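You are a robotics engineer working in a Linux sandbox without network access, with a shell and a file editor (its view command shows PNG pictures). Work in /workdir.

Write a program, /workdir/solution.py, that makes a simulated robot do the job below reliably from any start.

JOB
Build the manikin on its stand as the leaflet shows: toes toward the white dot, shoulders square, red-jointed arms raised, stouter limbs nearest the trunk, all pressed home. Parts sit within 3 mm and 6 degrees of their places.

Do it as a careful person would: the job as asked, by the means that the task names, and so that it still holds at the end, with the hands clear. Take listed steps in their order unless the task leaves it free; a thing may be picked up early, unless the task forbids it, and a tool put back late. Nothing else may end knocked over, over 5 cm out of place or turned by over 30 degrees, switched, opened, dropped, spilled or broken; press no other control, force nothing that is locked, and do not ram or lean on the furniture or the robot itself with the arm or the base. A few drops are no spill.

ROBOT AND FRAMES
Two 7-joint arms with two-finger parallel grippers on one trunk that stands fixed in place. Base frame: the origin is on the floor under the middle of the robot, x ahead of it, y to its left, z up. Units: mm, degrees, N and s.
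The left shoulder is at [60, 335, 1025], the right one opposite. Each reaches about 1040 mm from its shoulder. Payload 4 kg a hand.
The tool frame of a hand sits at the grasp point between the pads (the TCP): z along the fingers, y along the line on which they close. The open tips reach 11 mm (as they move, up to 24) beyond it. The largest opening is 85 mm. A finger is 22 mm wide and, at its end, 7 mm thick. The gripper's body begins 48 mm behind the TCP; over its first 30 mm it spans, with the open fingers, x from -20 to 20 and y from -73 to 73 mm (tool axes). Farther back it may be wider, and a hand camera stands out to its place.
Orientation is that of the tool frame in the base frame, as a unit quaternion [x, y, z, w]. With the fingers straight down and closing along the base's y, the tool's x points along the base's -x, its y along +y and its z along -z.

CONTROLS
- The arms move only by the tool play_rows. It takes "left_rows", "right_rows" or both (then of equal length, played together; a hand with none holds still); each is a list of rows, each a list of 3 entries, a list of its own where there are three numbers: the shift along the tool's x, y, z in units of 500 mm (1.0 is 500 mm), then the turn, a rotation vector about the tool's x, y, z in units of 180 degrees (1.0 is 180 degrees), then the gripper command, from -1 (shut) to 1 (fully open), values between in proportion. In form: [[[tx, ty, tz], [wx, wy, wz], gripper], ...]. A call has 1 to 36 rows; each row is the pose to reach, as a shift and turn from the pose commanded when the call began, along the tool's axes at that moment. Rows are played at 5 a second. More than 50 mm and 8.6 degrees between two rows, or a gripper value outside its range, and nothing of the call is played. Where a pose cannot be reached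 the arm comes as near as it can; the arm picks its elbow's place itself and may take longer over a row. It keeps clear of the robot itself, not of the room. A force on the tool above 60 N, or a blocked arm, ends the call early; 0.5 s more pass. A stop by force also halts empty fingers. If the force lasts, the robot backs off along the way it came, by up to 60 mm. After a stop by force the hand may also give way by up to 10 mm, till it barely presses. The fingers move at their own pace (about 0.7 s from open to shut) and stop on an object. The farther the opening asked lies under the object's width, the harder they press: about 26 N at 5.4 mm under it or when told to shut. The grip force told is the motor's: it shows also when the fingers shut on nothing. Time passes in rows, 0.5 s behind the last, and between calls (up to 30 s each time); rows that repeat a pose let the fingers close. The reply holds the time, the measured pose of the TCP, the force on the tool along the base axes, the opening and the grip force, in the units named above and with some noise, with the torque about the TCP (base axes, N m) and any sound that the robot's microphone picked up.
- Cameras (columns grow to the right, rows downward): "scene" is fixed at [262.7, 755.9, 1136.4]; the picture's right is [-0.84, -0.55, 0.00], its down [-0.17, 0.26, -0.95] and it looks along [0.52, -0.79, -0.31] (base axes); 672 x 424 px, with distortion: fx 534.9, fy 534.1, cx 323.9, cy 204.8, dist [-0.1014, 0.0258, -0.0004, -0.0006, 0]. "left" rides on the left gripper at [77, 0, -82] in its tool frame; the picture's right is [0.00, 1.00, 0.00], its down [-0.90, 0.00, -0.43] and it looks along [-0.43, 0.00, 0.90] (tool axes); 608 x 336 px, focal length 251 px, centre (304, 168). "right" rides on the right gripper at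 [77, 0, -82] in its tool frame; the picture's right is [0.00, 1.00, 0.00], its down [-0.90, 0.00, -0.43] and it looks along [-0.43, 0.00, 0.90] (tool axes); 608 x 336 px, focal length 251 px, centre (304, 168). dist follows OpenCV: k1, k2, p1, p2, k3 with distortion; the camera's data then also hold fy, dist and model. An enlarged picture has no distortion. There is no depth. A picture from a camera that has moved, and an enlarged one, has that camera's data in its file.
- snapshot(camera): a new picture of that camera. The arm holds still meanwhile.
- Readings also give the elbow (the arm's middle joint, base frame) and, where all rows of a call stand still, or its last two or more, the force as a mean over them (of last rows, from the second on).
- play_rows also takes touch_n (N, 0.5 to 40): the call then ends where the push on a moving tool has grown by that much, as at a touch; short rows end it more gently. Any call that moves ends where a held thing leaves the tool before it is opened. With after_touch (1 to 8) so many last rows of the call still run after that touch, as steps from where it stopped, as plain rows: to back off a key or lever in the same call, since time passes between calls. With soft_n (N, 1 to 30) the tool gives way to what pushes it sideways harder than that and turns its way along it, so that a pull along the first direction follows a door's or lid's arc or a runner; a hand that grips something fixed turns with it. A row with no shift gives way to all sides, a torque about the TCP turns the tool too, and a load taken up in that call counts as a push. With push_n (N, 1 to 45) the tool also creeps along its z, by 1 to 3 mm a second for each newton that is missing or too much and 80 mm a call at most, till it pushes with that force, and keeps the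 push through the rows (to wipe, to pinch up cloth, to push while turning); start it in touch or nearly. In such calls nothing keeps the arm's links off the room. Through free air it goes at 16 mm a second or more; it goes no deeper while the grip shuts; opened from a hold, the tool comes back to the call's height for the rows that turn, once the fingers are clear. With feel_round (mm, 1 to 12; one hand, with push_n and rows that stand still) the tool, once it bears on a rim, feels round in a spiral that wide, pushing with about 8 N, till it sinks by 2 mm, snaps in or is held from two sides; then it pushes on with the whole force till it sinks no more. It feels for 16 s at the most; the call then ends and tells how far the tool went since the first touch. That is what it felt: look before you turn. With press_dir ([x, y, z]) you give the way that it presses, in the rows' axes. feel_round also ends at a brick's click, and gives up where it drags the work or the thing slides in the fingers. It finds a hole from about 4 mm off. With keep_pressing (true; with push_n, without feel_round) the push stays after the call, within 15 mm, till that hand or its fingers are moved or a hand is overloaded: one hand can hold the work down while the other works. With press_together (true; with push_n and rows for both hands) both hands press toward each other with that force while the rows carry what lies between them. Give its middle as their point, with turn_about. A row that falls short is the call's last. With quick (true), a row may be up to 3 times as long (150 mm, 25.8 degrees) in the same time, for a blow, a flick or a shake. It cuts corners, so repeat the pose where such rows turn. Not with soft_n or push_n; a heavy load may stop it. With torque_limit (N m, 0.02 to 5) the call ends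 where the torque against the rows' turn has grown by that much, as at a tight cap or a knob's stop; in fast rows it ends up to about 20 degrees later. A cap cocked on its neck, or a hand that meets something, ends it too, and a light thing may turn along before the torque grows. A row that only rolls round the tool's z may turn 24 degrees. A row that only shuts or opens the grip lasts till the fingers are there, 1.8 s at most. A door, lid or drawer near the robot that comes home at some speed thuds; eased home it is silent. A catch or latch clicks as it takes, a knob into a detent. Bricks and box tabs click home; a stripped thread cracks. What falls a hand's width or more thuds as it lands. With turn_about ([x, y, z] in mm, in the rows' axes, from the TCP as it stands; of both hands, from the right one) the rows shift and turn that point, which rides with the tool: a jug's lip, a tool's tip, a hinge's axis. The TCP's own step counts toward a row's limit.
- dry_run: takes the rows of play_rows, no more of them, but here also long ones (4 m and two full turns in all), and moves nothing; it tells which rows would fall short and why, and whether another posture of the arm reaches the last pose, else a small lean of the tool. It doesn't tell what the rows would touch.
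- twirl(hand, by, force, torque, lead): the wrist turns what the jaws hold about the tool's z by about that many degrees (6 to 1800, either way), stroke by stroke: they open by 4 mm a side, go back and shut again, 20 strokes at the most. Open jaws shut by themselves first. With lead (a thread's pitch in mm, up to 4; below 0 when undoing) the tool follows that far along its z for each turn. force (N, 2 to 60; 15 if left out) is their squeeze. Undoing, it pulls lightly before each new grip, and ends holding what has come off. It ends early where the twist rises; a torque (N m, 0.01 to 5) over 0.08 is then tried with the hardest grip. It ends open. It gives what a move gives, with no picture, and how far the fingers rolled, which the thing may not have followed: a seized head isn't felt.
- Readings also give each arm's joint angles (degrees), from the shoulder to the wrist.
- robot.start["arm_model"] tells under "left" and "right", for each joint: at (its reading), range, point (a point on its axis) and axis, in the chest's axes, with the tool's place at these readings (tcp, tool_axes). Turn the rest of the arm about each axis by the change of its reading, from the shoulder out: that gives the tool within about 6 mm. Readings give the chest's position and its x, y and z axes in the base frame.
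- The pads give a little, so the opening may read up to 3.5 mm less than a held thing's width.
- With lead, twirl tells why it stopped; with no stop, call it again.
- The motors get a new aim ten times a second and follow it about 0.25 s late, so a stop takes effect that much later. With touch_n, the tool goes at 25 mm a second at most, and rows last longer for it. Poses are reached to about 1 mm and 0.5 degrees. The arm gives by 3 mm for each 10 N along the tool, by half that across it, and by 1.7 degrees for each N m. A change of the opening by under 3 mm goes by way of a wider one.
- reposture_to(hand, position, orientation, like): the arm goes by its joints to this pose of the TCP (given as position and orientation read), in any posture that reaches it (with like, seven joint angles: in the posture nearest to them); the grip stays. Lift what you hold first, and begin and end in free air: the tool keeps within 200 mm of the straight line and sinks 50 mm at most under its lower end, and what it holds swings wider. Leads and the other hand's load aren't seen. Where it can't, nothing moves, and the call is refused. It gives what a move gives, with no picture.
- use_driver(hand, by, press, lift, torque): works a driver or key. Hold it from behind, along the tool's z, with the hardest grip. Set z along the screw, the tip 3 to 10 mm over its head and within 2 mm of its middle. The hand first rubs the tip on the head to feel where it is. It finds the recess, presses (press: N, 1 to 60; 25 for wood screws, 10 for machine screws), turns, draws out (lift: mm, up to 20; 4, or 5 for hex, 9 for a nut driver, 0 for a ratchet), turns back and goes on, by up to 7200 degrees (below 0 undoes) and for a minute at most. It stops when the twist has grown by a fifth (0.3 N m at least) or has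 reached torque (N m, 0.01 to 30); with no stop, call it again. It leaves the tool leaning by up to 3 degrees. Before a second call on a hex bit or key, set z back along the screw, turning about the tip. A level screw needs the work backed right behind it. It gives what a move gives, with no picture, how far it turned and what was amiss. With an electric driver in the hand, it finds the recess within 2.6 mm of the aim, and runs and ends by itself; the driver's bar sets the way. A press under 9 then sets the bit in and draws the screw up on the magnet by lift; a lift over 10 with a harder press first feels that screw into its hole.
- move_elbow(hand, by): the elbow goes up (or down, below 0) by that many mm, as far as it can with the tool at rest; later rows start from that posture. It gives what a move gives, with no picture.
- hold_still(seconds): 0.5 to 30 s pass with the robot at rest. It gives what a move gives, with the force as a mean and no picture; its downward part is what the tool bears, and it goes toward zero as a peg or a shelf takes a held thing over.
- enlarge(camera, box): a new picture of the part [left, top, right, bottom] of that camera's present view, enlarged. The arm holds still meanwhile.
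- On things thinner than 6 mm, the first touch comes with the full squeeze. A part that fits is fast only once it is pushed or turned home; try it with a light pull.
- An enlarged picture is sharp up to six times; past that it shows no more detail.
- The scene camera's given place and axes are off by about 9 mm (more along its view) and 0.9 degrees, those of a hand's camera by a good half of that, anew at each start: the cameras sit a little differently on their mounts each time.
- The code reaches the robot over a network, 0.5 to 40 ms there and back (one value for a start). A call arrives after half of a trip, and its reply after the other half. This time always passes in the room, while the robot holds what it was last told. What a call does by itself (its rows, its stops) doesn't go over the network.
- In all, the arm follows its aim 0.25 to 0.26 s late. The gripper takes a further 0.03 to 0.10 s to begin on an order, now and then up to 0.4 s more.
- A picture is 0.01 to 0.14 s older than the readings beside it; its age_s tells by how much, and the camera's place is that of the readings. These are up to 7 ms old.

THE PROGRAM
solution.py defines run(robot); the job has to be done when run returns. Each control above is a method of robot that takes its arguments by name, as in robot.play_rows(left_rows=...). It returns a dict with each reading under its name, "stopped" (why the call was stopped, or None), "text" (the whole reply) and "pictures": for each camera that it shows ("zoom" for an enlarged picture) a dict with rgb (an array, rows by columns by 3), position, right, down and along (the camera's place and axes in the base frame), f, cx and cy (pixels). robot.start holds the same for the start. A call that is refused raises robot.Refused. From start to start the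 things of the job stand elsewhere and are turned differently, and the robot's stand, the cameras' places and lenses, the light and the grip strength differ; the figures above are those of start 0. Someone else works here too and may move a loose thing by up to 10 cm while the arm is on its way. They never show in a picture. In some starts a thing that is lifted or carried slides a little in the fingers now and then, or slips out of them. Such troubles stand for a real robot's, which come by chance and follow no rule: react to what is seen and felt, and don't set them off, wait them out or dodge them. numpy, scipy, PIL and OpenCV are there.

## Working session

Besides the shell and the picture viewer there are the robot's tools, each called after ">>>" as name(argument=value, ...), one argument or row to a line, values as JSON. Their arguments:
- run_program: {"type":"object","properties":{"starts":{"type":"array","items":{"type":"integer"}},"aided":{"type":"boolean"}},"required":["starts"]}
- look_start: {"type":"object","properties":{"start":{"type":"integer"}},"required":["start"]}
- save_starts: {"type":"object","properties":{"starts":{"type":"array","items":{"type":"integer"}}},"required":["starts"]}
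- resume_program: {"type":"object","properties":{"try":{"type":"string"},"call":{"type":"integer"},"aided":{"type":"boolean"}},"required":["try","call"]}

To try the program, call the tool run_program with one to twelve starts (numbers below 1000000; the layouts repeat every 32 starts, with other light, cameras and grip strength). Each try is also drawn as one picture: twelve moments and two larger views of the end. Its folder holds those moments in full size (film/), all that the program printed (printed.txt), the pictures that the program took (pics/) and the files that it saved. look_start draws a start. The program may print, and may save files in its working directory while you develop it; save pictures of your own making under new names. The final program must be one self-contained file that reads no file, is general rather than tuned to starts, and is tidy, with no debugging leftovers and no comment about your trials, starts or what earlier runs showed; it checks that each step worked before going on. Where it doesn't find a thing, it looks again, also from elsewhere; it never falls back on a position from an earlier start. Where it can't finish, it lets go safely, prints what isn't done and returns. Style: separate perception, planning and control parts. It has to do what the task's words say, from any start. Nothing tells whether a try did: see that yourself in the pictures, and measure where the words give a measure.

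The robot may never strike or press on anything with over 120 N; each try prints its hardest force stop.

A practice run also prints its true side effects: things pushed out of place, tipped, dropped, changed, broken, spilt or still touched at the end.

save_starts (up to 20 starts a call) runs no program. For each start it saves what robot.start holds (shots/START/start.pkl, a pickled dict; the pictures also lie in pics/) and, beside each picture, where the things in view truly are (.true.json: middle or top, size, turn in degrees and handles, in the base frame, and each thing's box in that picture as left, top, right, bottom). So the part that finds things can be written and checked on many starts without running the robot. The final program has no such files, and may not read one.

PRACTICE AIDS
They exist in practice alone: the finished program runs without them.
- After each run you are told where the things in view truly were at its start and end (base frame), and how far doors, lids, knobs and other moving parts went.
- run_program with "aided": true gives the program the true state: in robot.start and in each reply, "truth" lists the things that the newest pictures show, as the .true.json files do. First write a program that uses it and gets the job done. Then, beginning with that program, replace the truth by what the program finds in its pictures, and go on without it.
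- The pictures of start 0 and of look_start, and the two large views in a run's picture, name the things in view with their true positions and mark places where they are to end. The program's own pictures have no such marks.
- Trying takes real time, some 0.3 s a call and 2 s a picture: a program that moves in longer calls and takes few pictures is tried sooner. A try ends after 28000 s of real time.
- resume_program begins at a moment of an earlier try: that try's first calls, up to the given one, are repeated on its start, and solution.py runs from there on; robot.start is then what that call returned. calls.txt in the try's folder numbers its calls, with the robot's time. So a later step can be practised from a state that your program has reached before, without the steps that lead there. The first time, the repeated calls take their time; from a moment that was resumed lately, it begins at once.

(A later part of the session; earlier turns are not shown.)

>>> run_program(
  starts=[46,4,5,6,7,10,11,12,13,15,17],
  aided=true,
)

```text
start 46: the program ran to its end; ended at 1655 s after 1170 calls; force stops 0; side effects: none; picture: runs/035_start46/film.png
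truly, at the start (base frame, mm): manikin stand middle [731.0, -47.0, 753.0], turned -97.0 degrees; manikin hip block middle [740.0, 280.0, 764.0], turned -75.0 degrees; manikin foot middle [669.0, 209.0, 759.0], turned -75.0 degrees; manikin shin middle [763.0, 193.0, 775.0], turned -75.0 degrees; manikin thigh middle [716.0, 367.0, 779.0], turned -75.0 degrees; manikin foot middle [648.0, -206.0, 759.0], turned -77.0 degrees; manikin shin middle [736.0, -197.0, 775.0], turned -77.0 degrees; manikin thigh middle [775.0, -372.0, 779.0], turned -77.0 degrees; manikin waist ball middle [649.0, 307.0, 760.0], turned -75.0 degrees; manikin chest middle [755.0, -285.0, 772.0], turned -77.0 degrees; manikin head middle [688.0, -351.0, 767.0], turned -77.0 degrees; manikin upper arm middle [689.0, 162.0, 771.0], turned -75.0 degrees; manikin forearm middle [636.0, 355.0, 768.0], turned -75.0 degrees; manikin hand middle [662.0, 259.0, 762.0], turned -75.0 degrees; manikin upper arm middle [677.0, -302.0, 771.0], turned -77.0 degrees; manikin forearm middle [699.0, -400.0, 768.0], turned -77.0 degrees
truly, at the end (base frame, mm): manikin stand middle [731.0, -47.0, 753.0], turned -97.0 degrees; manikin hip block middle [736.0, -48.0, 876.0], turned -97.0 degrees; manikin foot middle [731.0, -34.0, 769.0], turned -98.0 degrees; manikin shin middle [738.0, -35.0, 797.0], turned -92.0 degrees; manikin thigh middle [738.0, -35.0, 846.0], turned -101.0 degrees; manikin foot middle [728.0, -59.0, 769.0], turned -98.0 degrees; manikin shin middle [735.0, -60.0, 797.0], turned -14.0 degrees; manikin thigh middle [735.0, -60.0, 846.0], turned 57.0 degrees; manikin waist ball middle [763.0, 15.0, 751.0], turned -51.0 degrees; manikin chest middle [756.0, -285.0, 772.0], turned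 -77.0 degrees; manikin head middle [689.0, -351.0, 767.0], turned -77.0 degrees; manikin upper arm middle [693.0, 164.0, 771.0], turned -76.0 degrees; manikin forearm middle [645.0, 358.0, 768.0], turned -76.0 degrees; manikin hand middle [669.0, 261.0, 762.0], turned -76.0 degrees; manikin upper arm middle [678.0, -302.0, 771.0], turned -77.0 degrees; manikin forearm middle [699.0, -400.0, 768.0], turned -77.0 degrees
DROP foot [729. -59. 779.]
Looking again: the foot was let fall.
Looking again: the fingers missed the foot.
DROP foot [727. -60. 775.]
Looking again: the foot was let fall.
Looking again: the fingers missed the foot.
DROP thigh [729. -86. 850.]
Looking again: the thigh was let fall.
Looking again: the waist ball slipped out of the fingers.
Looking again: the waist ball slipped out of the fingers.
Looking again: no waist ball can be taken.
Looking again: no waist ball can be taken.
Looking again: no waist ball can be taken.
Looking again: no waist ball can be taken.
Not done: one waist ball is not mounted; one chest is not mounted; one head is not mounted; one upper arm is not mounted; one upper arm is not mounted; one forearm is not mounted; one forearm is not mounted; one hand is not mounted; one hand is not mounted.

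start 4: the program ran to its end; ended at 683 s after 546 calls; force stops 0; side effects: none; picture: runs/035_start4/film.png
truly, at the start (base frame, mm): manikin stand middle [749.0, -56.0, 753.0], turned -82.0 degrees; manikin hip block middle [740.0, 273.0, 764.0], turned -80.0 degrees; manikin foot middle [663.0, 209.0, 759.0], turned -80.0 degrees; manikin shin middle [756.0, 184.0, 775.0], turned -80.0 degrees; manikin thigh middle [725.0, 362.0, 779.0], turned -80.0 degrees; manikin foot middle [689.0, -209.0, 759.0], turned -94.0 degrees; manikin shin middle [776.0, -225.0, 775.0], turned -94.0 degrees; manikin thigh middle [762.0, -405.0, 779.0], turned -94.0 degrees; manikin waist ball middle [653.0, 309.0, 760.0], turned -80.0 degrees; manikin chest middle [769.0, -315.0, 772.0], turned -94.0 degrees; manikin head middle [686.0, -359.0, 767.0], turned -94.0 degrees; manikin upper arm middle [679.0, 161.0, 771.0], turned -80.0 degrees; manikin forearm middle [644.0, 358.0, 768.0], turned -80.0 degrees; manikin hand middle [661.0, 259.0, 762.0], turned -80.0 degrees; manikin upper arm middle [689.0, -309.0, 771.0], turned -94.0 degrees; manikin forearm middle [682.0, -409.0, 768.0], turned -94.0 degrees
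truly, at the end (base frame, mm): manikin stand middle [749.0, -57.0, 753.0], turned -82.0 degrees; manikin hip block middle [740.0, 273.0, 764.0], turned -80.0 degrees; manikin foot middle [746.0, -44.0, 769.0], turned -81.0 degrees; manikin shin middle [756.0, 184.0, 775.0], turned -80.0 degrees; manikin thigh middle [725.0, 362.0, 779.0], turned -80.0 degrees; manikin foot middle [671.0, -143.0, 750.0], turned -52.0 degrees; manikin shin middle [776.0, -225.0, 775.0], turned -94.0 degrees; manikin thigh middle [762.0, -405.0, 779.0], turned -94.0 degrees; manikin waist ball middle [653.0, 309.0, 760.0], turned -80.0 degrees; manikin chest middle [769.0, -315.0, 772.0], turned -94.0 degrees; manikin head middle [686.0, -359.0, 767.0], turned -94.0 degrees; manikin upper arm middle [679.0, 161.0, 771.0], turned -80.0 degrees; manikin forearm middle [644.0, 358.0, 768.0], turned -80.0 degrees; manikin hand middle [661.0, 259.0, 762.0], turned -80.0 degrees; manikin upper arm middle [689.0, -309.0, 771.0], turned -94.0 degrees; manikin forearm middle [682.0, -409.0, 768.0], turned -94.0 degrees
DROP foot [ 732. -151.  788.]
Looking again: the foot was let fall.
Looking again: no foot is to be seen.
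Looking again: no foot is to be seen.
Not done: one foot is not mounted; one shin is not mounted; one shin is not mounted; one thigh is not mounted; one thigh is not mounted; one hip block is not mounted; one waist ball is not mounted; one chest is not mounted; one head is not mounted; one upper arm is not mounted; one upper arm is not mounted; one forearm is not mounted; one forearm is not mounted; one hand is not mounted; one hand is not mounted.

start 5: the program ran to its end; ended at 1178 s after 1068 calls; force stops 0; side effects: none; picture: runs/035_start5/film.png
truly, at the start (base frame, mm): manikin stand middle [752.0, -4.0, 753.0], turned -69.0 degrees; manikin hip block middle [776.0, 267.0, 764.0], turned -92.0 degrees; manikin foot middle [688.0, 220.0, 759.0], turned -92.0 degrees; manikin shin middle [773.0, 177.0, 775.0], turned -92.0 degrees; manikin thigh middle [780.0, 357.0, 779.0], turned -92.0 degrees; manikin foot middle [672.0, -213.0, 759.0], turned -86.0 degrees; manikin shin middle [759.0, -218.0, 775.0], turned -86.0 degrees; manikin thigh middle [771.0, -397.0, 779.0], turned -86.0 degrees; manikin waist ball middle [698.0, 320.0, 760.0], turned -92.0 degrees; manikin chest middle [765.0, -307.0, 772.0], turned -86.0 degrees; manikin head middle [689.0, -363.0, 767.0], turned -86.0 degrees; manikin upper arm middle [693.0, 170.0, 771.0], turned -92.0 degrees; manikin forearm middle [700.0, 370.0, 768.0], turned -92.0 degrees; manikin hand middle [696.0, 270.0, 762.0], turned -92.0 degrees; manikin upper arm middle [685.0, -313.0, 771.0], turned -86.0 degrees; manikin forearm middle [692.0, -413.0, 768.0], turned -86.0 degrees
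truly, at the end (base frame, mm): manikin stand middle [752.0, -4.0, 753.0], turned -69.0 degrees; manikin hip block middle [758.0, -2.0, 876.0], turned -69.0 degrees; manikin foot middle [755.0, -16.0, 769.0], turned -70.0 degrees; manikin shin middle [753.0, 10.0, 797.0], turned -141.0 degrees; manikin thigh middle [753.0, 10.0, 846.0], turned -152.0 degrees; manikin foot middle [746.0, 7.0, 769.0], turned -69.0 degrees; manikin shin middle [762.0, -14.0, 797.0], turned -75.0 degrees; manikin thigh middle [762.0, -14.0, 846.0], turned -65.0 degrees; manikin waist ball middle [758.0, -2.0, 894.0], turned -133.0 degrees; manikin chest middle [758.0, -2.0, 921.0], turned -70.0 degrees; manikin head middle [758.0, -2.0, 955.0], turned -66.0 degrees; manikin upper arm middle [748.0, 23.0, 954.0], turned -151.0 degrees; manikin forearm middle [767.0, -27.0, 988.0], turned -124.0 degrees; manikin hand middle [749.0, 23.0, 1013.0], turned -70.0 degrees; manikin upper arm middle [767.0, -27.0, 954.0], turned -45.0 degrees; manikin forearm middle [749.0, 23.0, 988.0], turned -45.0 degrees
DROP foot [688. 220. 780.]
Looking again: the foot was let fall.
DROP hip block [761. 186. 835.]
Looking again: the hip block was let fall.
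DROP upper arm [762. -54. 963.]
Looking again: the upper arm was let fall.
Looking again: the upper arm was laid out for a better grasp.
DROP hand [696. 270. 787.]
Looking again: the hand was let fall.
TWIST hand 14
Looking again: the stand may have turned with the hand.
The manikin is built.

start 6: the program ran to its end; ended at 1088 s after 975 calls; force stops 0; side effects: none; picture: runs/035_start6/film.png
truly, at the start (base frame, mm): manikin stand middle [753.0, 32.0, 753.0], turned -76.0 degrees; manikin hip block middle [757.0, 285.0, 764.0], turned -76.0 degrees; manikin foot middle [684.0, 216.0, 759.0], turned -76.0 degrees; manikin shin middle [778.0, 198.0, 775.0], turned -76.0 degrees; manikin thigh middle [735.0, 373.0, 779.0], turned -76.0 degrees; manikin foot middle [675.0, -207.0, 759.0], turned -87.0 degrees; manikin shin middle [763.0, -212.0, 775.0], turned -87.0 degrees; manikin thigh middle [773.0, -392.0, 779.0], turned -87.0 degrees; manikin waist ball middle [667.0, 314.0, 760.0], turned -76.0 degrees; manikin chest middle [768.0, -302.0, 772.0], turned -87.0 degrees; manikin head middle [691.0, -357.0, 767.0], turned -87.0 degrees; manikin upper arm middle [703.0, 169.0, 771.0], turned -76.0 degrees; manikin forearm middle [655.0, 363.0, 768.0], turned -76.0 degrees; manikin hand middle [679.0, 266.0, 762.0], turned -76.0 degrees; manikin upper arm middle [688.0, -307.0, 771.0], turned -87.0 degrees; manikin forearm middle [693.0, -406.0, 768.0], turned -87.0 degrees
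truly, at the end (base frame, mm): manikin stand middle [753.0, 32.0, 753.0], turned -76.0 degrees; manikin hip block middle [759.0, 33.0, 876.0], turned -75.0 degrees; manikin foot middle [749.0, 44.0, 769.0], turned -76.0 degrees; manikin shin middle [756.0, 45.0, 797.0], turned -163.0 degrees; manikin thigh middle [756.0, 45.0, 846.0], turned -143.0 degrees; manikin foot middle [755.0, 19.0, 769.0], turned -76.0 degrees; manikin shin middle [762.0, 21.0, 797.0], turned -74.0 degrees; manikin thigh middle [762.0, 21.0, 846.0], turned -63.0 degrees; manikin waist ball middle [759.0, 33.0, 894.0], turned -121.0 degrees; manikin chest middle [759.0, 33.0, 921.0], turned -76.0 degrees; manikin head middle [759.0, 34.0, 954.0], turned -56.0 degrees; manikin upper arm middle [753.0, 59.0, 954.0], turned -131.0 degrees; manikin forearm middle [765.0, 8.0, 988.0], turned -102.0 degrees; manikin hand middle [752.0, 59.0, 1013.0], turned -76.0 degrees; manikin upper arm middle [765.0, 8.0, 954.0], turned -8.0 degrees; manikin forearm middle [752.0, 59.0, 988.0], turned -42.0 degrees
Looking again: the foot is not where it was.
DROP shin [753. 150. 810.]
Looking again: the shin was let fall.
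DROP head [ 690. -356.  793.]
Looking again: the head was let fall.
The manikin is built.

start 7: the program ran to its end; ended at 1364 s after 1230 calls; force stops 0; side effects: mk waist on the floor; picture: runs/035_start7/film.png
truly, at the start (base frame, mm): manikin stand middle [752.0, 17.0, 753.0], turned -109.0 degrees; manikin hip block middle [748.0, 278.0, 764.0], turned -95.0 degrees; manikin foot middle [657.0, 235.0, 759.0], turned -95.0 degrees; manikin shin middle [740.0, 188.0, 775.0], turned -95.0 degrees; manikin thigh middle [756.0, 367.0, 779.0], turned -95.0 degrees; manikin foot middle [676.0, -192.0, 759.0], turned -90.0 degrees; manikin shin middle [764.0, -201.0, 775.0], turned -90.0 degrees; manikin thigh middle [764.0, -381.0, 779.0], turned -90.0 degrees; manikin waist ball middle [672.0, 334.0, 760.0], turned -95.0 degrees; manikin chest middle [764.0, -291.0, 772.0], turned -90.0 degrees; manikin head middle [684.0, -341.0, 767.0], turned -90.0 degrees; manikin upper arm middle [659.0, 185.0, 771.0], turned -95.0 degrees; manikin forearm middle [677.0, 384.0, 768.0], turned -95.0 degrees; manikin hand middle [668.0, 285.0, 762.0], turned -95.0 degrees; manikin upper arm middle [684.0, -291.0, 771.0], turned -90.0 degrees; manikin forearm middle [684.0, -391.0, 768.0], turned -90.0 degrees
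truly, at the end (base frame, mm): manikin stand middle [752.0, 17.0, 753.0], turned -109.0 degrees; manikin hip block middle [758.0, 15.0, 876.0], turned -109.0 degrees; manikin foot middle [747.0, 6.0, 769.0], turned -109.0 degrees; manikin shin middle [762.0, 27.0, 797.0], turned -104.0 degrees; manikin thigh middle [762.0, 27.0, 846.0], turned -113.0 degrees; manikin foot middle [755.0, 30.0, 769.0], turned -108.0 degrees; manikin shin middle [754.0, 4.0, 797.0], turned -40.0 degrees; manikin thigh middle [754.0, 3.0, 846.0], turned 66.0 degrees; manikin chest middle [764.0, -291.0, 772.0], turned -90.0 degrees; manikin head middle [684.0, -341.0, 767.0], turned -90.0 degrees; manikin upper arm middle [659.0, 185.0, 771.0], turned -95.0 degrees; manikin forearm middle [677.0, 384.0, 768.0], turned -95.0 degrees; manikin upper arm middle [684.0, -291.0, 771.0], turned -90.0 degrees; manikin forearm middle [684.0, -391.0, 768.0], turned -90.0 degrees; manikin hand middle [684.0, -241.0, 762.0], turned -90.0 degrees; manikin parts board middle [708.0, 281.0, 748.0], turned -95.0 degrees
DROP foot [ 676. -191.  780.]
Looking again: the foot was let fall.
DROP foot [731.  36. 779.]
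Looking again: the foot was let fall.
Looking again: the foot was laid out for a better grasp.
DROP thigh [736. -82. 864.]
Looking again: the thigh was let fall.
Looking again: the thigh was laid out for a better grasp.
DROP waist ball [738.  33. 903.]
Looking again: the waist ball was let fall.
Looking again: no waist ball is to be seen.
Looking again: no waist ball is to be seen.
Not done: one waist ball is not mounted; one chest is not mounted; one head is not mounted; one upper arm is not mounted; one upper arm is not mounted; one forearm is not mounted; one forearm is not mounted; one hand is not mounted; one hand is not mounted.

start 10: the program ran to its end; ended at 2085 s after 1703 calls; force stops 0; side effects: none; picture: runs/035_start10/film.png
truly, at the start (base frame, mm): manikin stand middle [743.0, -10.0, 753.0], turned -101.0 degrees; manikin hip block middle [776.0, 271.0, 764.0], turned -91.0 degrees; manikin foot middle [688.0, 222.0, 759.0], turned -91.0 degrees; manikin shin middle [775.0, 181.0, 775.0], turned -91.0 degrees; manikin thigh middle [777.0, 361.0, 779.0], turned -91.0 degrees; manikin foot middle [657.0, -190.0, 759.0], turned -86.0 degrees; manikin shin middle [745.0, -194.0, 775.0], turned -86.0 degrees; manikin thigh middle [757.0, -374.0, 779.0], turned -86.0 degrees; manikin waist ball middle [697.0, 322.0, 760.0], turned -91.0 degrees; manikin chest middle [751.0, -284.0, 772.0], turned -86.0 degrees; manikin head middle [674.0, -339.0, 767.0], turned -86.0 degrees; manikin upper arm middle [695.0, 172.0, 771.0], turned -91.0 degrees; manikin forearm middle [697.0, 372.0, 768.0], turned -91.0 degrees; manikin hand middle [696.0, 272.0, 762.0], turned -91.0 degrees; manikin upper arm middle [671.0, -290.0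, 771.0], turned -86.0 degrees; manikin forearm middle [678.0, -389.0, 768.0], turned -86.0 degrees
truly, at the end (base frame, mm): manikin stand middle [743.0, -10.0, 753.0], turned -101.0 degrees; manikin hip block middle [750.0, -11.0, 876.0], turned -100.0 degrees; manikin foot middle [744.0, 3.0, 769.0], turned -101.0 degrees; manikin shin middle [752.0, 1.0, 797.0], turned -102.0 degrees; manikin thigh middle [752.0, 1.0, 846.0], turned -111.0 degrees; manikin foot middle [740.0, -22.0, 769.0], turned -102.0 degrees; manikin shin middle [747.0, -23.0, 797.0], turned -28.0 degrees; manikin thigh middle [747.0, -23.0, 846.0], turned 32.0 degrees; manikin waist ball middle [750.0, -11.0, 894.0], turned -111.0 degrees; manikin chest middle [750.0, -11.0, 921.0], turned -100.0 degrees; manikin head middle [749.0, -11.0, 954.0], turned 82.0 degrees; manikin upper arm middle [754.0, 15.0, 954.0], turned -158.0 degrees; manikin forearm middle [745.0, -37.0, 988.0], turned 84.0 degrees; manikin hand middle [754.0, 15.0, 1013.0], turned -100.0 degrees; manikin forearm middle [754.0, 15.0, 988.0], turned -56.0 degrees; manikin hand middle [745.0, -37.0, 1013.0], turned -80.0 degrees
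DROP thigh [738. -49. 852.]
Looking again: the thigh was let fall.
DROP thigh [747. -24. 846.]
Looking again: the thigh was let fall.
DROP head [ 709. -185.  976.]
Looking again: the head was let fall.
Looking again: the head was laid out for a better grasp.
DROP forearm [ 724.  -25. 1000.]
Looking again: the forearm was let fall.
DROP hand [ 727.   21. 1026.]
Looking again: the hand was let fall.
Looking again: the hand slipped out of the fingers.
Looking again: the hand was laid out for a better grasp.
TWIST hand -12
Not done: one hand is not square and home.

start 11: the program ran to its end; ended at 1188 s after 1075 calls; force stops 0; side effects: none; picture: runs/035_start11/film.png
truly, at the start (base frame, mm): manikin stand middle [743.0, 11.0, 753.0], turned -73.0 degrees; manikin hip block middle [763.0, 288.0, 764.0], turned -87.0 degrees; manikin foot middle [678.0, 235.0, 759.0], turned -87.0 degrees; manikin shin middle [767.0, 199.0, 775.0], turned -87.0 degrees; manikin thigh middle [759.0, 378.0, 779.0], turned -87.0 degrees; manikin foot middle [674.0, -207.0, 759.0], turned -87.0 degrees; manikin shin middle [761.0, -212.0, 775.0], turned -87.0 degrees; manikin thigh middle [771.0, -392.0, 779.0], turned -87.0 degrees; manikin waist ball middle [681.0, 335.0, 760.0], turned -87.0 degrees; manikin chest middle [766.0, -302.0, 772.0], turned -87.0 degrees; manikin head middle [689.0, -356.0, 767.0], turned -87.0 degrees; manikin upper arm middle [687.0, 185.0, 771.0], turned -87.0 degrees; manikin forearm middle [678.0, 385.0, 768.0], turned -87.0 degrees; manikin hand middle [683.0, 285.0, 762.0], turned -87.0 degrees; manikin upper arm middle [686.0, -306.0, 771.0], turned -87.0 degrees; manikin forearm middle [692.0, -406.0, 768.0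], turned -87.0 degrees
truly, at the end (base frame, mm): manikin stand middle [743.0, 11.0, 753.0], turned -73.0 degrees; manikin hip block middle [749.0, 13.0, 876.0], turned -72.0 degrees; manikin foot middle [738.0, 23.0, 769.0], turned -73.0 degrees; manikin shin middle [745.0, 25.0, 797.0], turned -141.0 degrees; manikin thigh middle [745.0, 25.0, 846.0], turned -83.0 degrees; manikin foot middle [746.0, -1.0, 769.0], turned -73.0 degrees; manikin shin middle [753.0, 1.0, 797.0], turned -70.0 degrees; manikin thigh middle [753.0, 1.0, 846.0], turned -59.0 degrees; manikin waist ball middle [749.0, 13.0, 894.0], turned 173.0 degrees; manikin chest middle [749.0, 13.0, 921.0], turned -73.0 degrees; manikin head middle [749.0, 13.0, 955.0], turned -59.0 degrees; manikin upper arm middle [741.0, 38.0, 954.0], turned -149.0 degrees; manikin forearm middle [757.0, -12.0, 988.0], turned -67.0 degrees; manikin hand middle [741.0, 38.0, 1013.0], turned -73.0 degrees; manikin upper arm middle [757.0, -12.0, 954.0], turned -9.0 degrees; manikin forearm middle [741.0, 38.0, 988.0], turned -49.0 degrees
DROP thigh [734. 167. 848.]
Looking again: the thigh was let fall.
DROP hip block [762. 288. 785.]
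Looking again: the hip block was let fall.
DROP waist ball [749.  12. 899.]
Looking again: the waist ball was let fall.
DROP forearm [716.  49. 998.]
Looking again: the forearm was let fall.
TWIST hand 23
Looking again: the stand may have turned with the hand.
The manikin is built.

start 12: the program ran to its end; ended at 1349 s after 1162 calls; force stops 0; side effects: none; picture: runs/035_start12/film.png
truly, at the start (base frame, mm): manikin stand middle [735.0, -44.0, 753.0], turned -87.0 degrees; manikin hip block middle [758.0, 288.0, 764.0], turned -85.0 degrees; manikin foot middle [676.0, 231.0, 759.0], turned -85.0 degrees; manikin shin middle [766.0, 199.0, 775.0], turned -85.0 degrees; manikin thigh middle [751.0, 378.0, 779.0], turned -85.0 degrees; manikin foot middle [681.0, -173.0, 759.0], turned -101.0 degrees; manikin shin middle [765.0, -199.0, 775.0], turned -101.0 degrees; manikin thigh middle [732.0, -376.0, 779.0], turned -101.0 degrees; manikin waist ball middle [674.0, 331.0, 760.0], turned -85.0 degrees; manikin chest middle [748.0, -287.0, 772.0], turned -101.0 degrees; manikin head middle [660.0, -321.0, 767.0], turned -101.0 degrees; manikin upper arm middle [687.0, 182.0, 771.0], turned -85.0 degrees; manikin forearm middle [670.0, 381.0, 768.0], turned -85.0 degrees; manikin hand middle [679.0, 282.0, 762.0], turned -85.0 degrees; manikin upper arm middle [670.0, -272.0, 771.0], turned -101.0 degrees; manikin forearm middle [651.0, -371.0, 768.0], turned -101.0 degrees
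truly, at the end (base frame, mm): manikin stand middle [735.0, -44.0, 753.0], turned -86.0 degrees; manikin hip block middle [741.0, -44.0, 876.0], turned -85.0 degrees; manikin foot middle [733.0, -32.0, 769.0], turned -85.0 degrees; manikin shin middle [740.0, -31.0, 797.0], turned -152.0 degrees; manikin thigh middle [740.0, -31.0, 846.0], turned -162.0 degrees; manikin foot middle [735.0, -56.0, 769.0], turned -86.0 degrees; manikin shin middle [742.0, -56.0, 797.0], turned -87.0 degrees; manikin thigh middle [742.0, -56.0, 846.0], turned -78.0 degrees; manikin waist ball middle [741.0, -44.0, 894.0], turned 28.0 degrees; manikin chest middle [741.0, -44.0, 921.0], turned -85.0 degrees; manikin head middle [741.0, -44.0, 954.0], turned 141.0 degrees; manikin upper arm middle [739.0, -17.0, 954.0], turned -140.0 degrees; manikin forearm middle [739.0, -17.0, 988.0], turned -109.0 degrees; manikin hand middle [739.0, -17.0, 1013.0], turned -86.0 degrees; manikin upper arm middle [743.0, -70.0, 954.0], turned -35.0 degrees; manikin forearm middle [743.0, -70.0, 988.0], turned -54.0 degrees
DROP foot [731. -33. 779.]
Looking again: the foot was let fall.
DROP waist ball [724.  41. 913.]
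Looking again: the waist ball was let fall.
DROP head [717. -54. 964.]
Looking again: the head was let fall.
DROP head [718. -33. 966.]
Looking again: the head was let fall.
DROP hand [ 726. -155. 1036.]
Looking again: the hand was let fall.
Not done: one hand is not square and home.

start 13: the program ran to its end; ended at 1538 s after 1288 calls; force stops 0; side effects: none; picture: runs/035_start13/film.png
truly, at the start (base frame, mm): manikin stand middle [774.0, 20.0, 753.0], turned -88.0 degrees; manikin hip block middle [764.0, 294.0, 764.0], turned -88.0 degrees; manikin foot middle [678.0, 242.0, 759.0], turned -88.0 degrees; manikin shin middle [766.0, 204.0, 775.0], turned -88.0 degrees; manikin thigh middle [761.0, 384.0, 779.0], turned -88.0 degrees; manikin foot middle [691.0, -174.0, 759.0], turned -110.0 degrees; manikin shin middle [770.0, -213.0, 775.0], turned -110.0 degrees; manikin thigh middle [710.0, -383.0, 779.0], turned -110.0 degrees; manikin waist ball middle [682.0, 342.0, 760.0], turned -88.0 degrees; manikin chest middle [740.0, -298.0, 772.0], turned -110.0 degrees; manikin head middle [647.0, -318.0, 767.0], turned -110.0 degrees; manikin upper arm middle [687.0, 192.0, 771.0], turned -88.0 degrees; manikin forearm middle [681.0, 392.0, 768.0], turned -88.0 degrees; manikin hand middle [684.0, 292.0, 762.0], turned -88.0 degrees; manikin upper arm middle [664.0, -271.0, 771.0], turned -110.0 degrees; manikin forearm middle [631.0, -365.0, 768.0], turned -110.0 degrees
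truly, at the end (base frame, mm): manikin stand middle [773.0, 20.0, 753.0], turned -88.0 degrees; manikin hip block middle [779.0, 20.0, 876.0], turned -88.0 degrees; manikin foot middle [772.0, 7.0, 769.0], turned -89.0 degrees; manikin shin middle [779.0, 32.0, 797.0], turned -147.0 degrees; manikin thigh middle [779.0, 32.0, 846.0], turned -167.0 degrees; manikin foot middle [772.0, 32.0, 769.0], turned -87.0 degrees; manikin shin middle [780.0, 7.0, 797.0], turned -98.0 degrees; manikin thigh middle [780.0, 7.0, 846.0], turned -88.0 degrees; manikin waist ball middle [779.0, 20.0, 894.0], turned -127.0 degrees; manikin chest middle [779.0, 20.0, 921.0], turned -88.0 degrees; manikin head middle [779.0, 20.0, 955.0], turned -68.0 degrees; manikin upper arm middle [778.0, 46.0, 954.0], turned -146.0 degrees; manikin forearm middle [780.0, -7.0, 988.0], turned -172.0 degrees; manikin hand middle [778.0, 46.0, 1013.0], turned -89.0 degrees; manikin upper arm middle [780.0, -7.0, 954.0], turned -59.0 degrees; manikin forearm middle [778.0, 46.0, 988.0], turned -59.0 degrees
DROP foot [ 691. -176.  780.]
Looking again: the foot was let fall.
Looking again: the foot slipped out of the fingers.
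DROP hip block [762. 158. 869.]
Looking again: the hip block was let fall.
DROP forearm [ 762.  131. 1009.]
Looking again: the forearm was let fall.
TWIST hand 13
DROP hand [ 763.  -91. 1035.]
Looking again: the hand was let fall.
Looking again: the hand slipped out of the fingers.
Looking again: the hand was laid out for a better grasp.
Looking again: the stand may have turned with the hand.
The manikin is built.

start 15: the program ran to its end; ended at 840 s after 729 calls; force stops 0; side effects: none; picture: runs/035_start15/film.png
truly, at the start (base frame, mm): manikin stand middle [744.0, -53.0, 753.0], turned -113.0 degrees; manikin hip block middle [756.0, 267.0, 764.0], turned -97.0 degrees; manikin foot middle [663.0, 228.0, 759.0], turned -97.0 degrees; manikin shin middle [745.0, 177.0, 775.0], turned -97.0 degrees; manikin thigh middle [767.0, 356.0, 779.0], turned -97.0 degrees; manikin foot middle [688.0, -198.0, 759.0], turned -94.0 degrees; manikin shin middle [774.0, -215.0, 775.0], turned -94.0 degrees; manikin thigh middle [760.0, -395.0, 779.0], turned -94.0 degrees; manikin waist ball middle [683.0, 326.0, 760.0], turned -97.0 degrees; manikin chest middle [767.0, -305.0, 772.0], turned -94.0 degrees; manikin head middle [683.0, -348.0, 767.0], turned -94.0 degrees; manikin upper arm middle [664.0, 177.0, 771.0], turned -97.0 degrees; manikin forearm middle [689.0, 376.0, 768.0], turned -97.0 degrees; manikin hand middle [676.0, 277.0, 762.0], turned -97.0 degrees; manikin upper arm middle [687.0, -299.0, 771.0], turned -94.0 degrees; manikin forearm middle [679.0, -398.0, 768.0], turned -94.0 degrees
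truly, at the end (base frame, mm): manikin stand middle [743.0, -53.0, 753.0], turned -113.0 degrees; manikin hip block middle [749.0, -55.0, 876.0], turned -113.0 degrees; manikin foot middle [747.0, -41.0, 769.0], turned -113.0 degrees; manikin shin middle [754.0, -44.0, 797.0], turned -120.0 degrees; manikin thigh middle [754.0, -44.0, 846.0], turned -131.0 degrees; manikin foot middle [738.0, -64.0, 769.0], turned -116.0 degrees; manikin shin middle [744.0, -67.0, 797.0], turned -47.0 degrees; manikin thigh middle [744.0, -67.0, 846.0], turned -38.0 degrees; manikin waist ball middle [749.0, -55.0, 894.0], turned -137.0 degrees; manikin chest middle [749.0, -55.0, 921.0], turned -113.0 degrees; manikin head middle [749.0, -55.0, 956.0], turned -68.0 degrees; manikin upper arm middle [760.0, -31.0, 954.0], turned -161.0 degrees; manikin forearm middle [739.0, -80.0, 988.0], turned -132.0 degrees; manikin hand middle [760.0, -31.0, 1013.0], turned -113.0 degrees; manikin forearm middle [760.0, -31.0, 988.0], turned -57.0 degrees; manikin hand middle [739.0, -80.0, 1013.0], turned -113.0 degrees
TWIST hand 5
TWIST hand -9
Looking again: the stand may have turned with the hand.
The manikin is built.

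start 17: the program ran to its end; ended at 708 s after 568 calls; force stops 0; side effects: none; picture: runs/035_start17/film.png
truly, at the start (base frame, mm): manikin stand middle [748.0, -10.0, 753.0], turned -107.0 degrees; manikin hip block middle [763.0, 283.0, 764.0], turned -87.0 degrees; manikin foot middle [679.0, 229.0, 759.0], turned -87.0 degrees; manikin shin middle [768.0, 193.0, 775.0], turned -87.0 degrees; manikin thigh middle [759.0, 373.0, 779.0], turned -87.0 degrees; manikin foot middle [690.0, -213.0, 759.0], turned -91.0 degrees; manikin shin middle [778.0, -224.0, 775.0], turned -91.0 degrees; manikin thigh middle [775.0, -404.0, 779.0], turned -91.0 degrees; manikin waist ball middle [681.0, 329.0, 760.0], turned -87.0 degrees; manikin chest middle [776.0, -314.0, 772.0], turned -91.0 degrees; manikin head middle [696.0, -363.0, 767.0], turned -91.0 degrees; manikin upper arm middle [688.0, 179.0, 771.0], turned -87.0 degrees; manikin forearm middle [679.0, 379.0, 768.0], turned -87.0 degrees; manikin hand middle [683.0, 279.0, 762.0], turned -87.0 degrees; manikin upper arm middle [696.0, -313.0, 771.0], turned -91.0 degrees; manikin forearm middle [695.0, -413.0, 768.0], turned -91.0 degrees
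truly, at the end (base frame, mm): manikin stand middle [748.0, -9.0, 753.0], turned -107.0 degrees; manikin hip block middle [763.0, 283.0, 764.0], turned -87.0 degrees; manikin foot middle [720.0, 109.0, 746.0], turned -115.0 degrees; manikin shin middle [768.0, 193.0, 775.0], turned -87.0 degrees; manikin thigh middle [759.0, 373.0, 779.0], turned -87.0 degrees; manikin foot middle [743.0, -21.0, 769.0], turned -108.0 degrees; manikin shin middle [778.0, -224.0, 775.0], turned -91.0 degrees; manikin thigh middle [775.0, -404.0, 779.0], turned -91.0 degrees; manikin waist ball middle [681.0, 329.0, 760.0], turned -87.0 degrees; manikin chest middle [776.0, -314.0, 772.0], turned -91.0 degrees; manikin head middle [696.0, -363.0, 767.0], turned -91.0 degrees; manikin upper arm middle [688.0, 179.0, 771.0], turned -87.0 degrees; manikin forearm middle [679.0, 379.0, 768.0], turned -87.0 degrees; manikin hand middle [683.0, 279.0, 762.0], turned -87.0 degrees; manikin upper arm middle [696.0, -313.0, 771.0], turned -91.0 degrees; manikin forearm middle [695.0, -413.0, 768.0], turned -91.0 degrees
DROP foot [733.  86. 788.]
Looking again: the foot was let fall.
Looking again: no foot is to be seen.
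Looking again: no foot is to be seen.
Not done: one foot is not mounted; one shin is not mounted; one shin is not mounted; one thigh is not mounted; one thigh is not mounted; one hip block is not mounted; one waist ball is not mounted; one chest is not mounted; one head is not mounted; one upper arm is not mounted; one upper arm is not mounted; one forearm is not mounted; one forearm is not mounted; one hand is not mounted; one hand is not mounted.
```

```bash
cd /workdir && ls && ls runs && du -sh runs && wc -l src/*.py && cat mk.sh
```

```text
base.py
cal.pkl
cal0.py
cal1.py
dbg.py
dev.py
drill.py
ed.py
exp.sh
fitmodel.py
geo.py
log.txt
mk.sh
pics
reach.py
rect.py
rect2.py
resume.txt
runs
shots
solution.py
src
src_v25
src_v30
start0
t1.py
t17.py
t2.py
t20.py
t21.py
t22.py
t3.py
t4.py
t5.py
t6.py
t7.py
t8.py
tile.py
v
002_start1
003_start0
004_start0
005_start0
006_start0
007_start0
008_start1
008_start13
008_start16
008_start18
008_start3
008_start4
008_start8
008_start9
009_start0
010_start0
011_start0
012_start0
013_start0
014_start0
014_start1
014_start2
014_start3
015_start3
016_start3
017_start0
017_start1
017_start2
017_start3
017_start4
017_start5
017_start6
017_start7
018_start6
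019_start3
020_start3
021_start3
022_start3
023_start3
024_start3
025_start0
025_start1
025_start2
025_start3
025_start4
025_start6
026_start2
026_start6
027_start2
028_start0
029_start10
029_start11
029_start2
029_start3
029_start4
029_start5
029_start6
029_start7
029_start8
029_start9
030_start0
030_start1
030_start12
030_start13
030_start14
030_start15
030_start16
030_start17
030_start18
030_start19
031_start19
032_start10
032_start11
032_start2
032_start3
032_start4
032_start5
032_start6
032_start7
032_start8
032_start9
033_start10
033_start11
033_start12
033_start13
033_start2
033_start4
033_start5
033_start6
033_start7
033_start8
034_start32
034_start33
034_start36
034_start37
034_start44
034_start45
034_start46
034_start47
034_start48
034_start49
034_start50
034_start51
035_start10
035_start11
035_start12
035_start13
035_start15
035_start17
035_start4
035_start46
035_start5
035_start6
035_start7
3.7G	runs
  356 src/1_model.py
  211 src/2_perception.py
  208 src/3_finding.py
  370 src/4_planning.py
  234 src/5_control.py
  512 src/6_job.py
 1891 total
cd /workdir; cat src/[1-8]*.py > solution.py; [ "$1" = final ] || cat dbg.py >> solution.py
[ "$1" = drill ] && { echo "_DRILL, _SEED = ($2, $3), ${4:-0}" >> solution.py; cat drill.py >> solution.py; }
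python -c "import solution"
```

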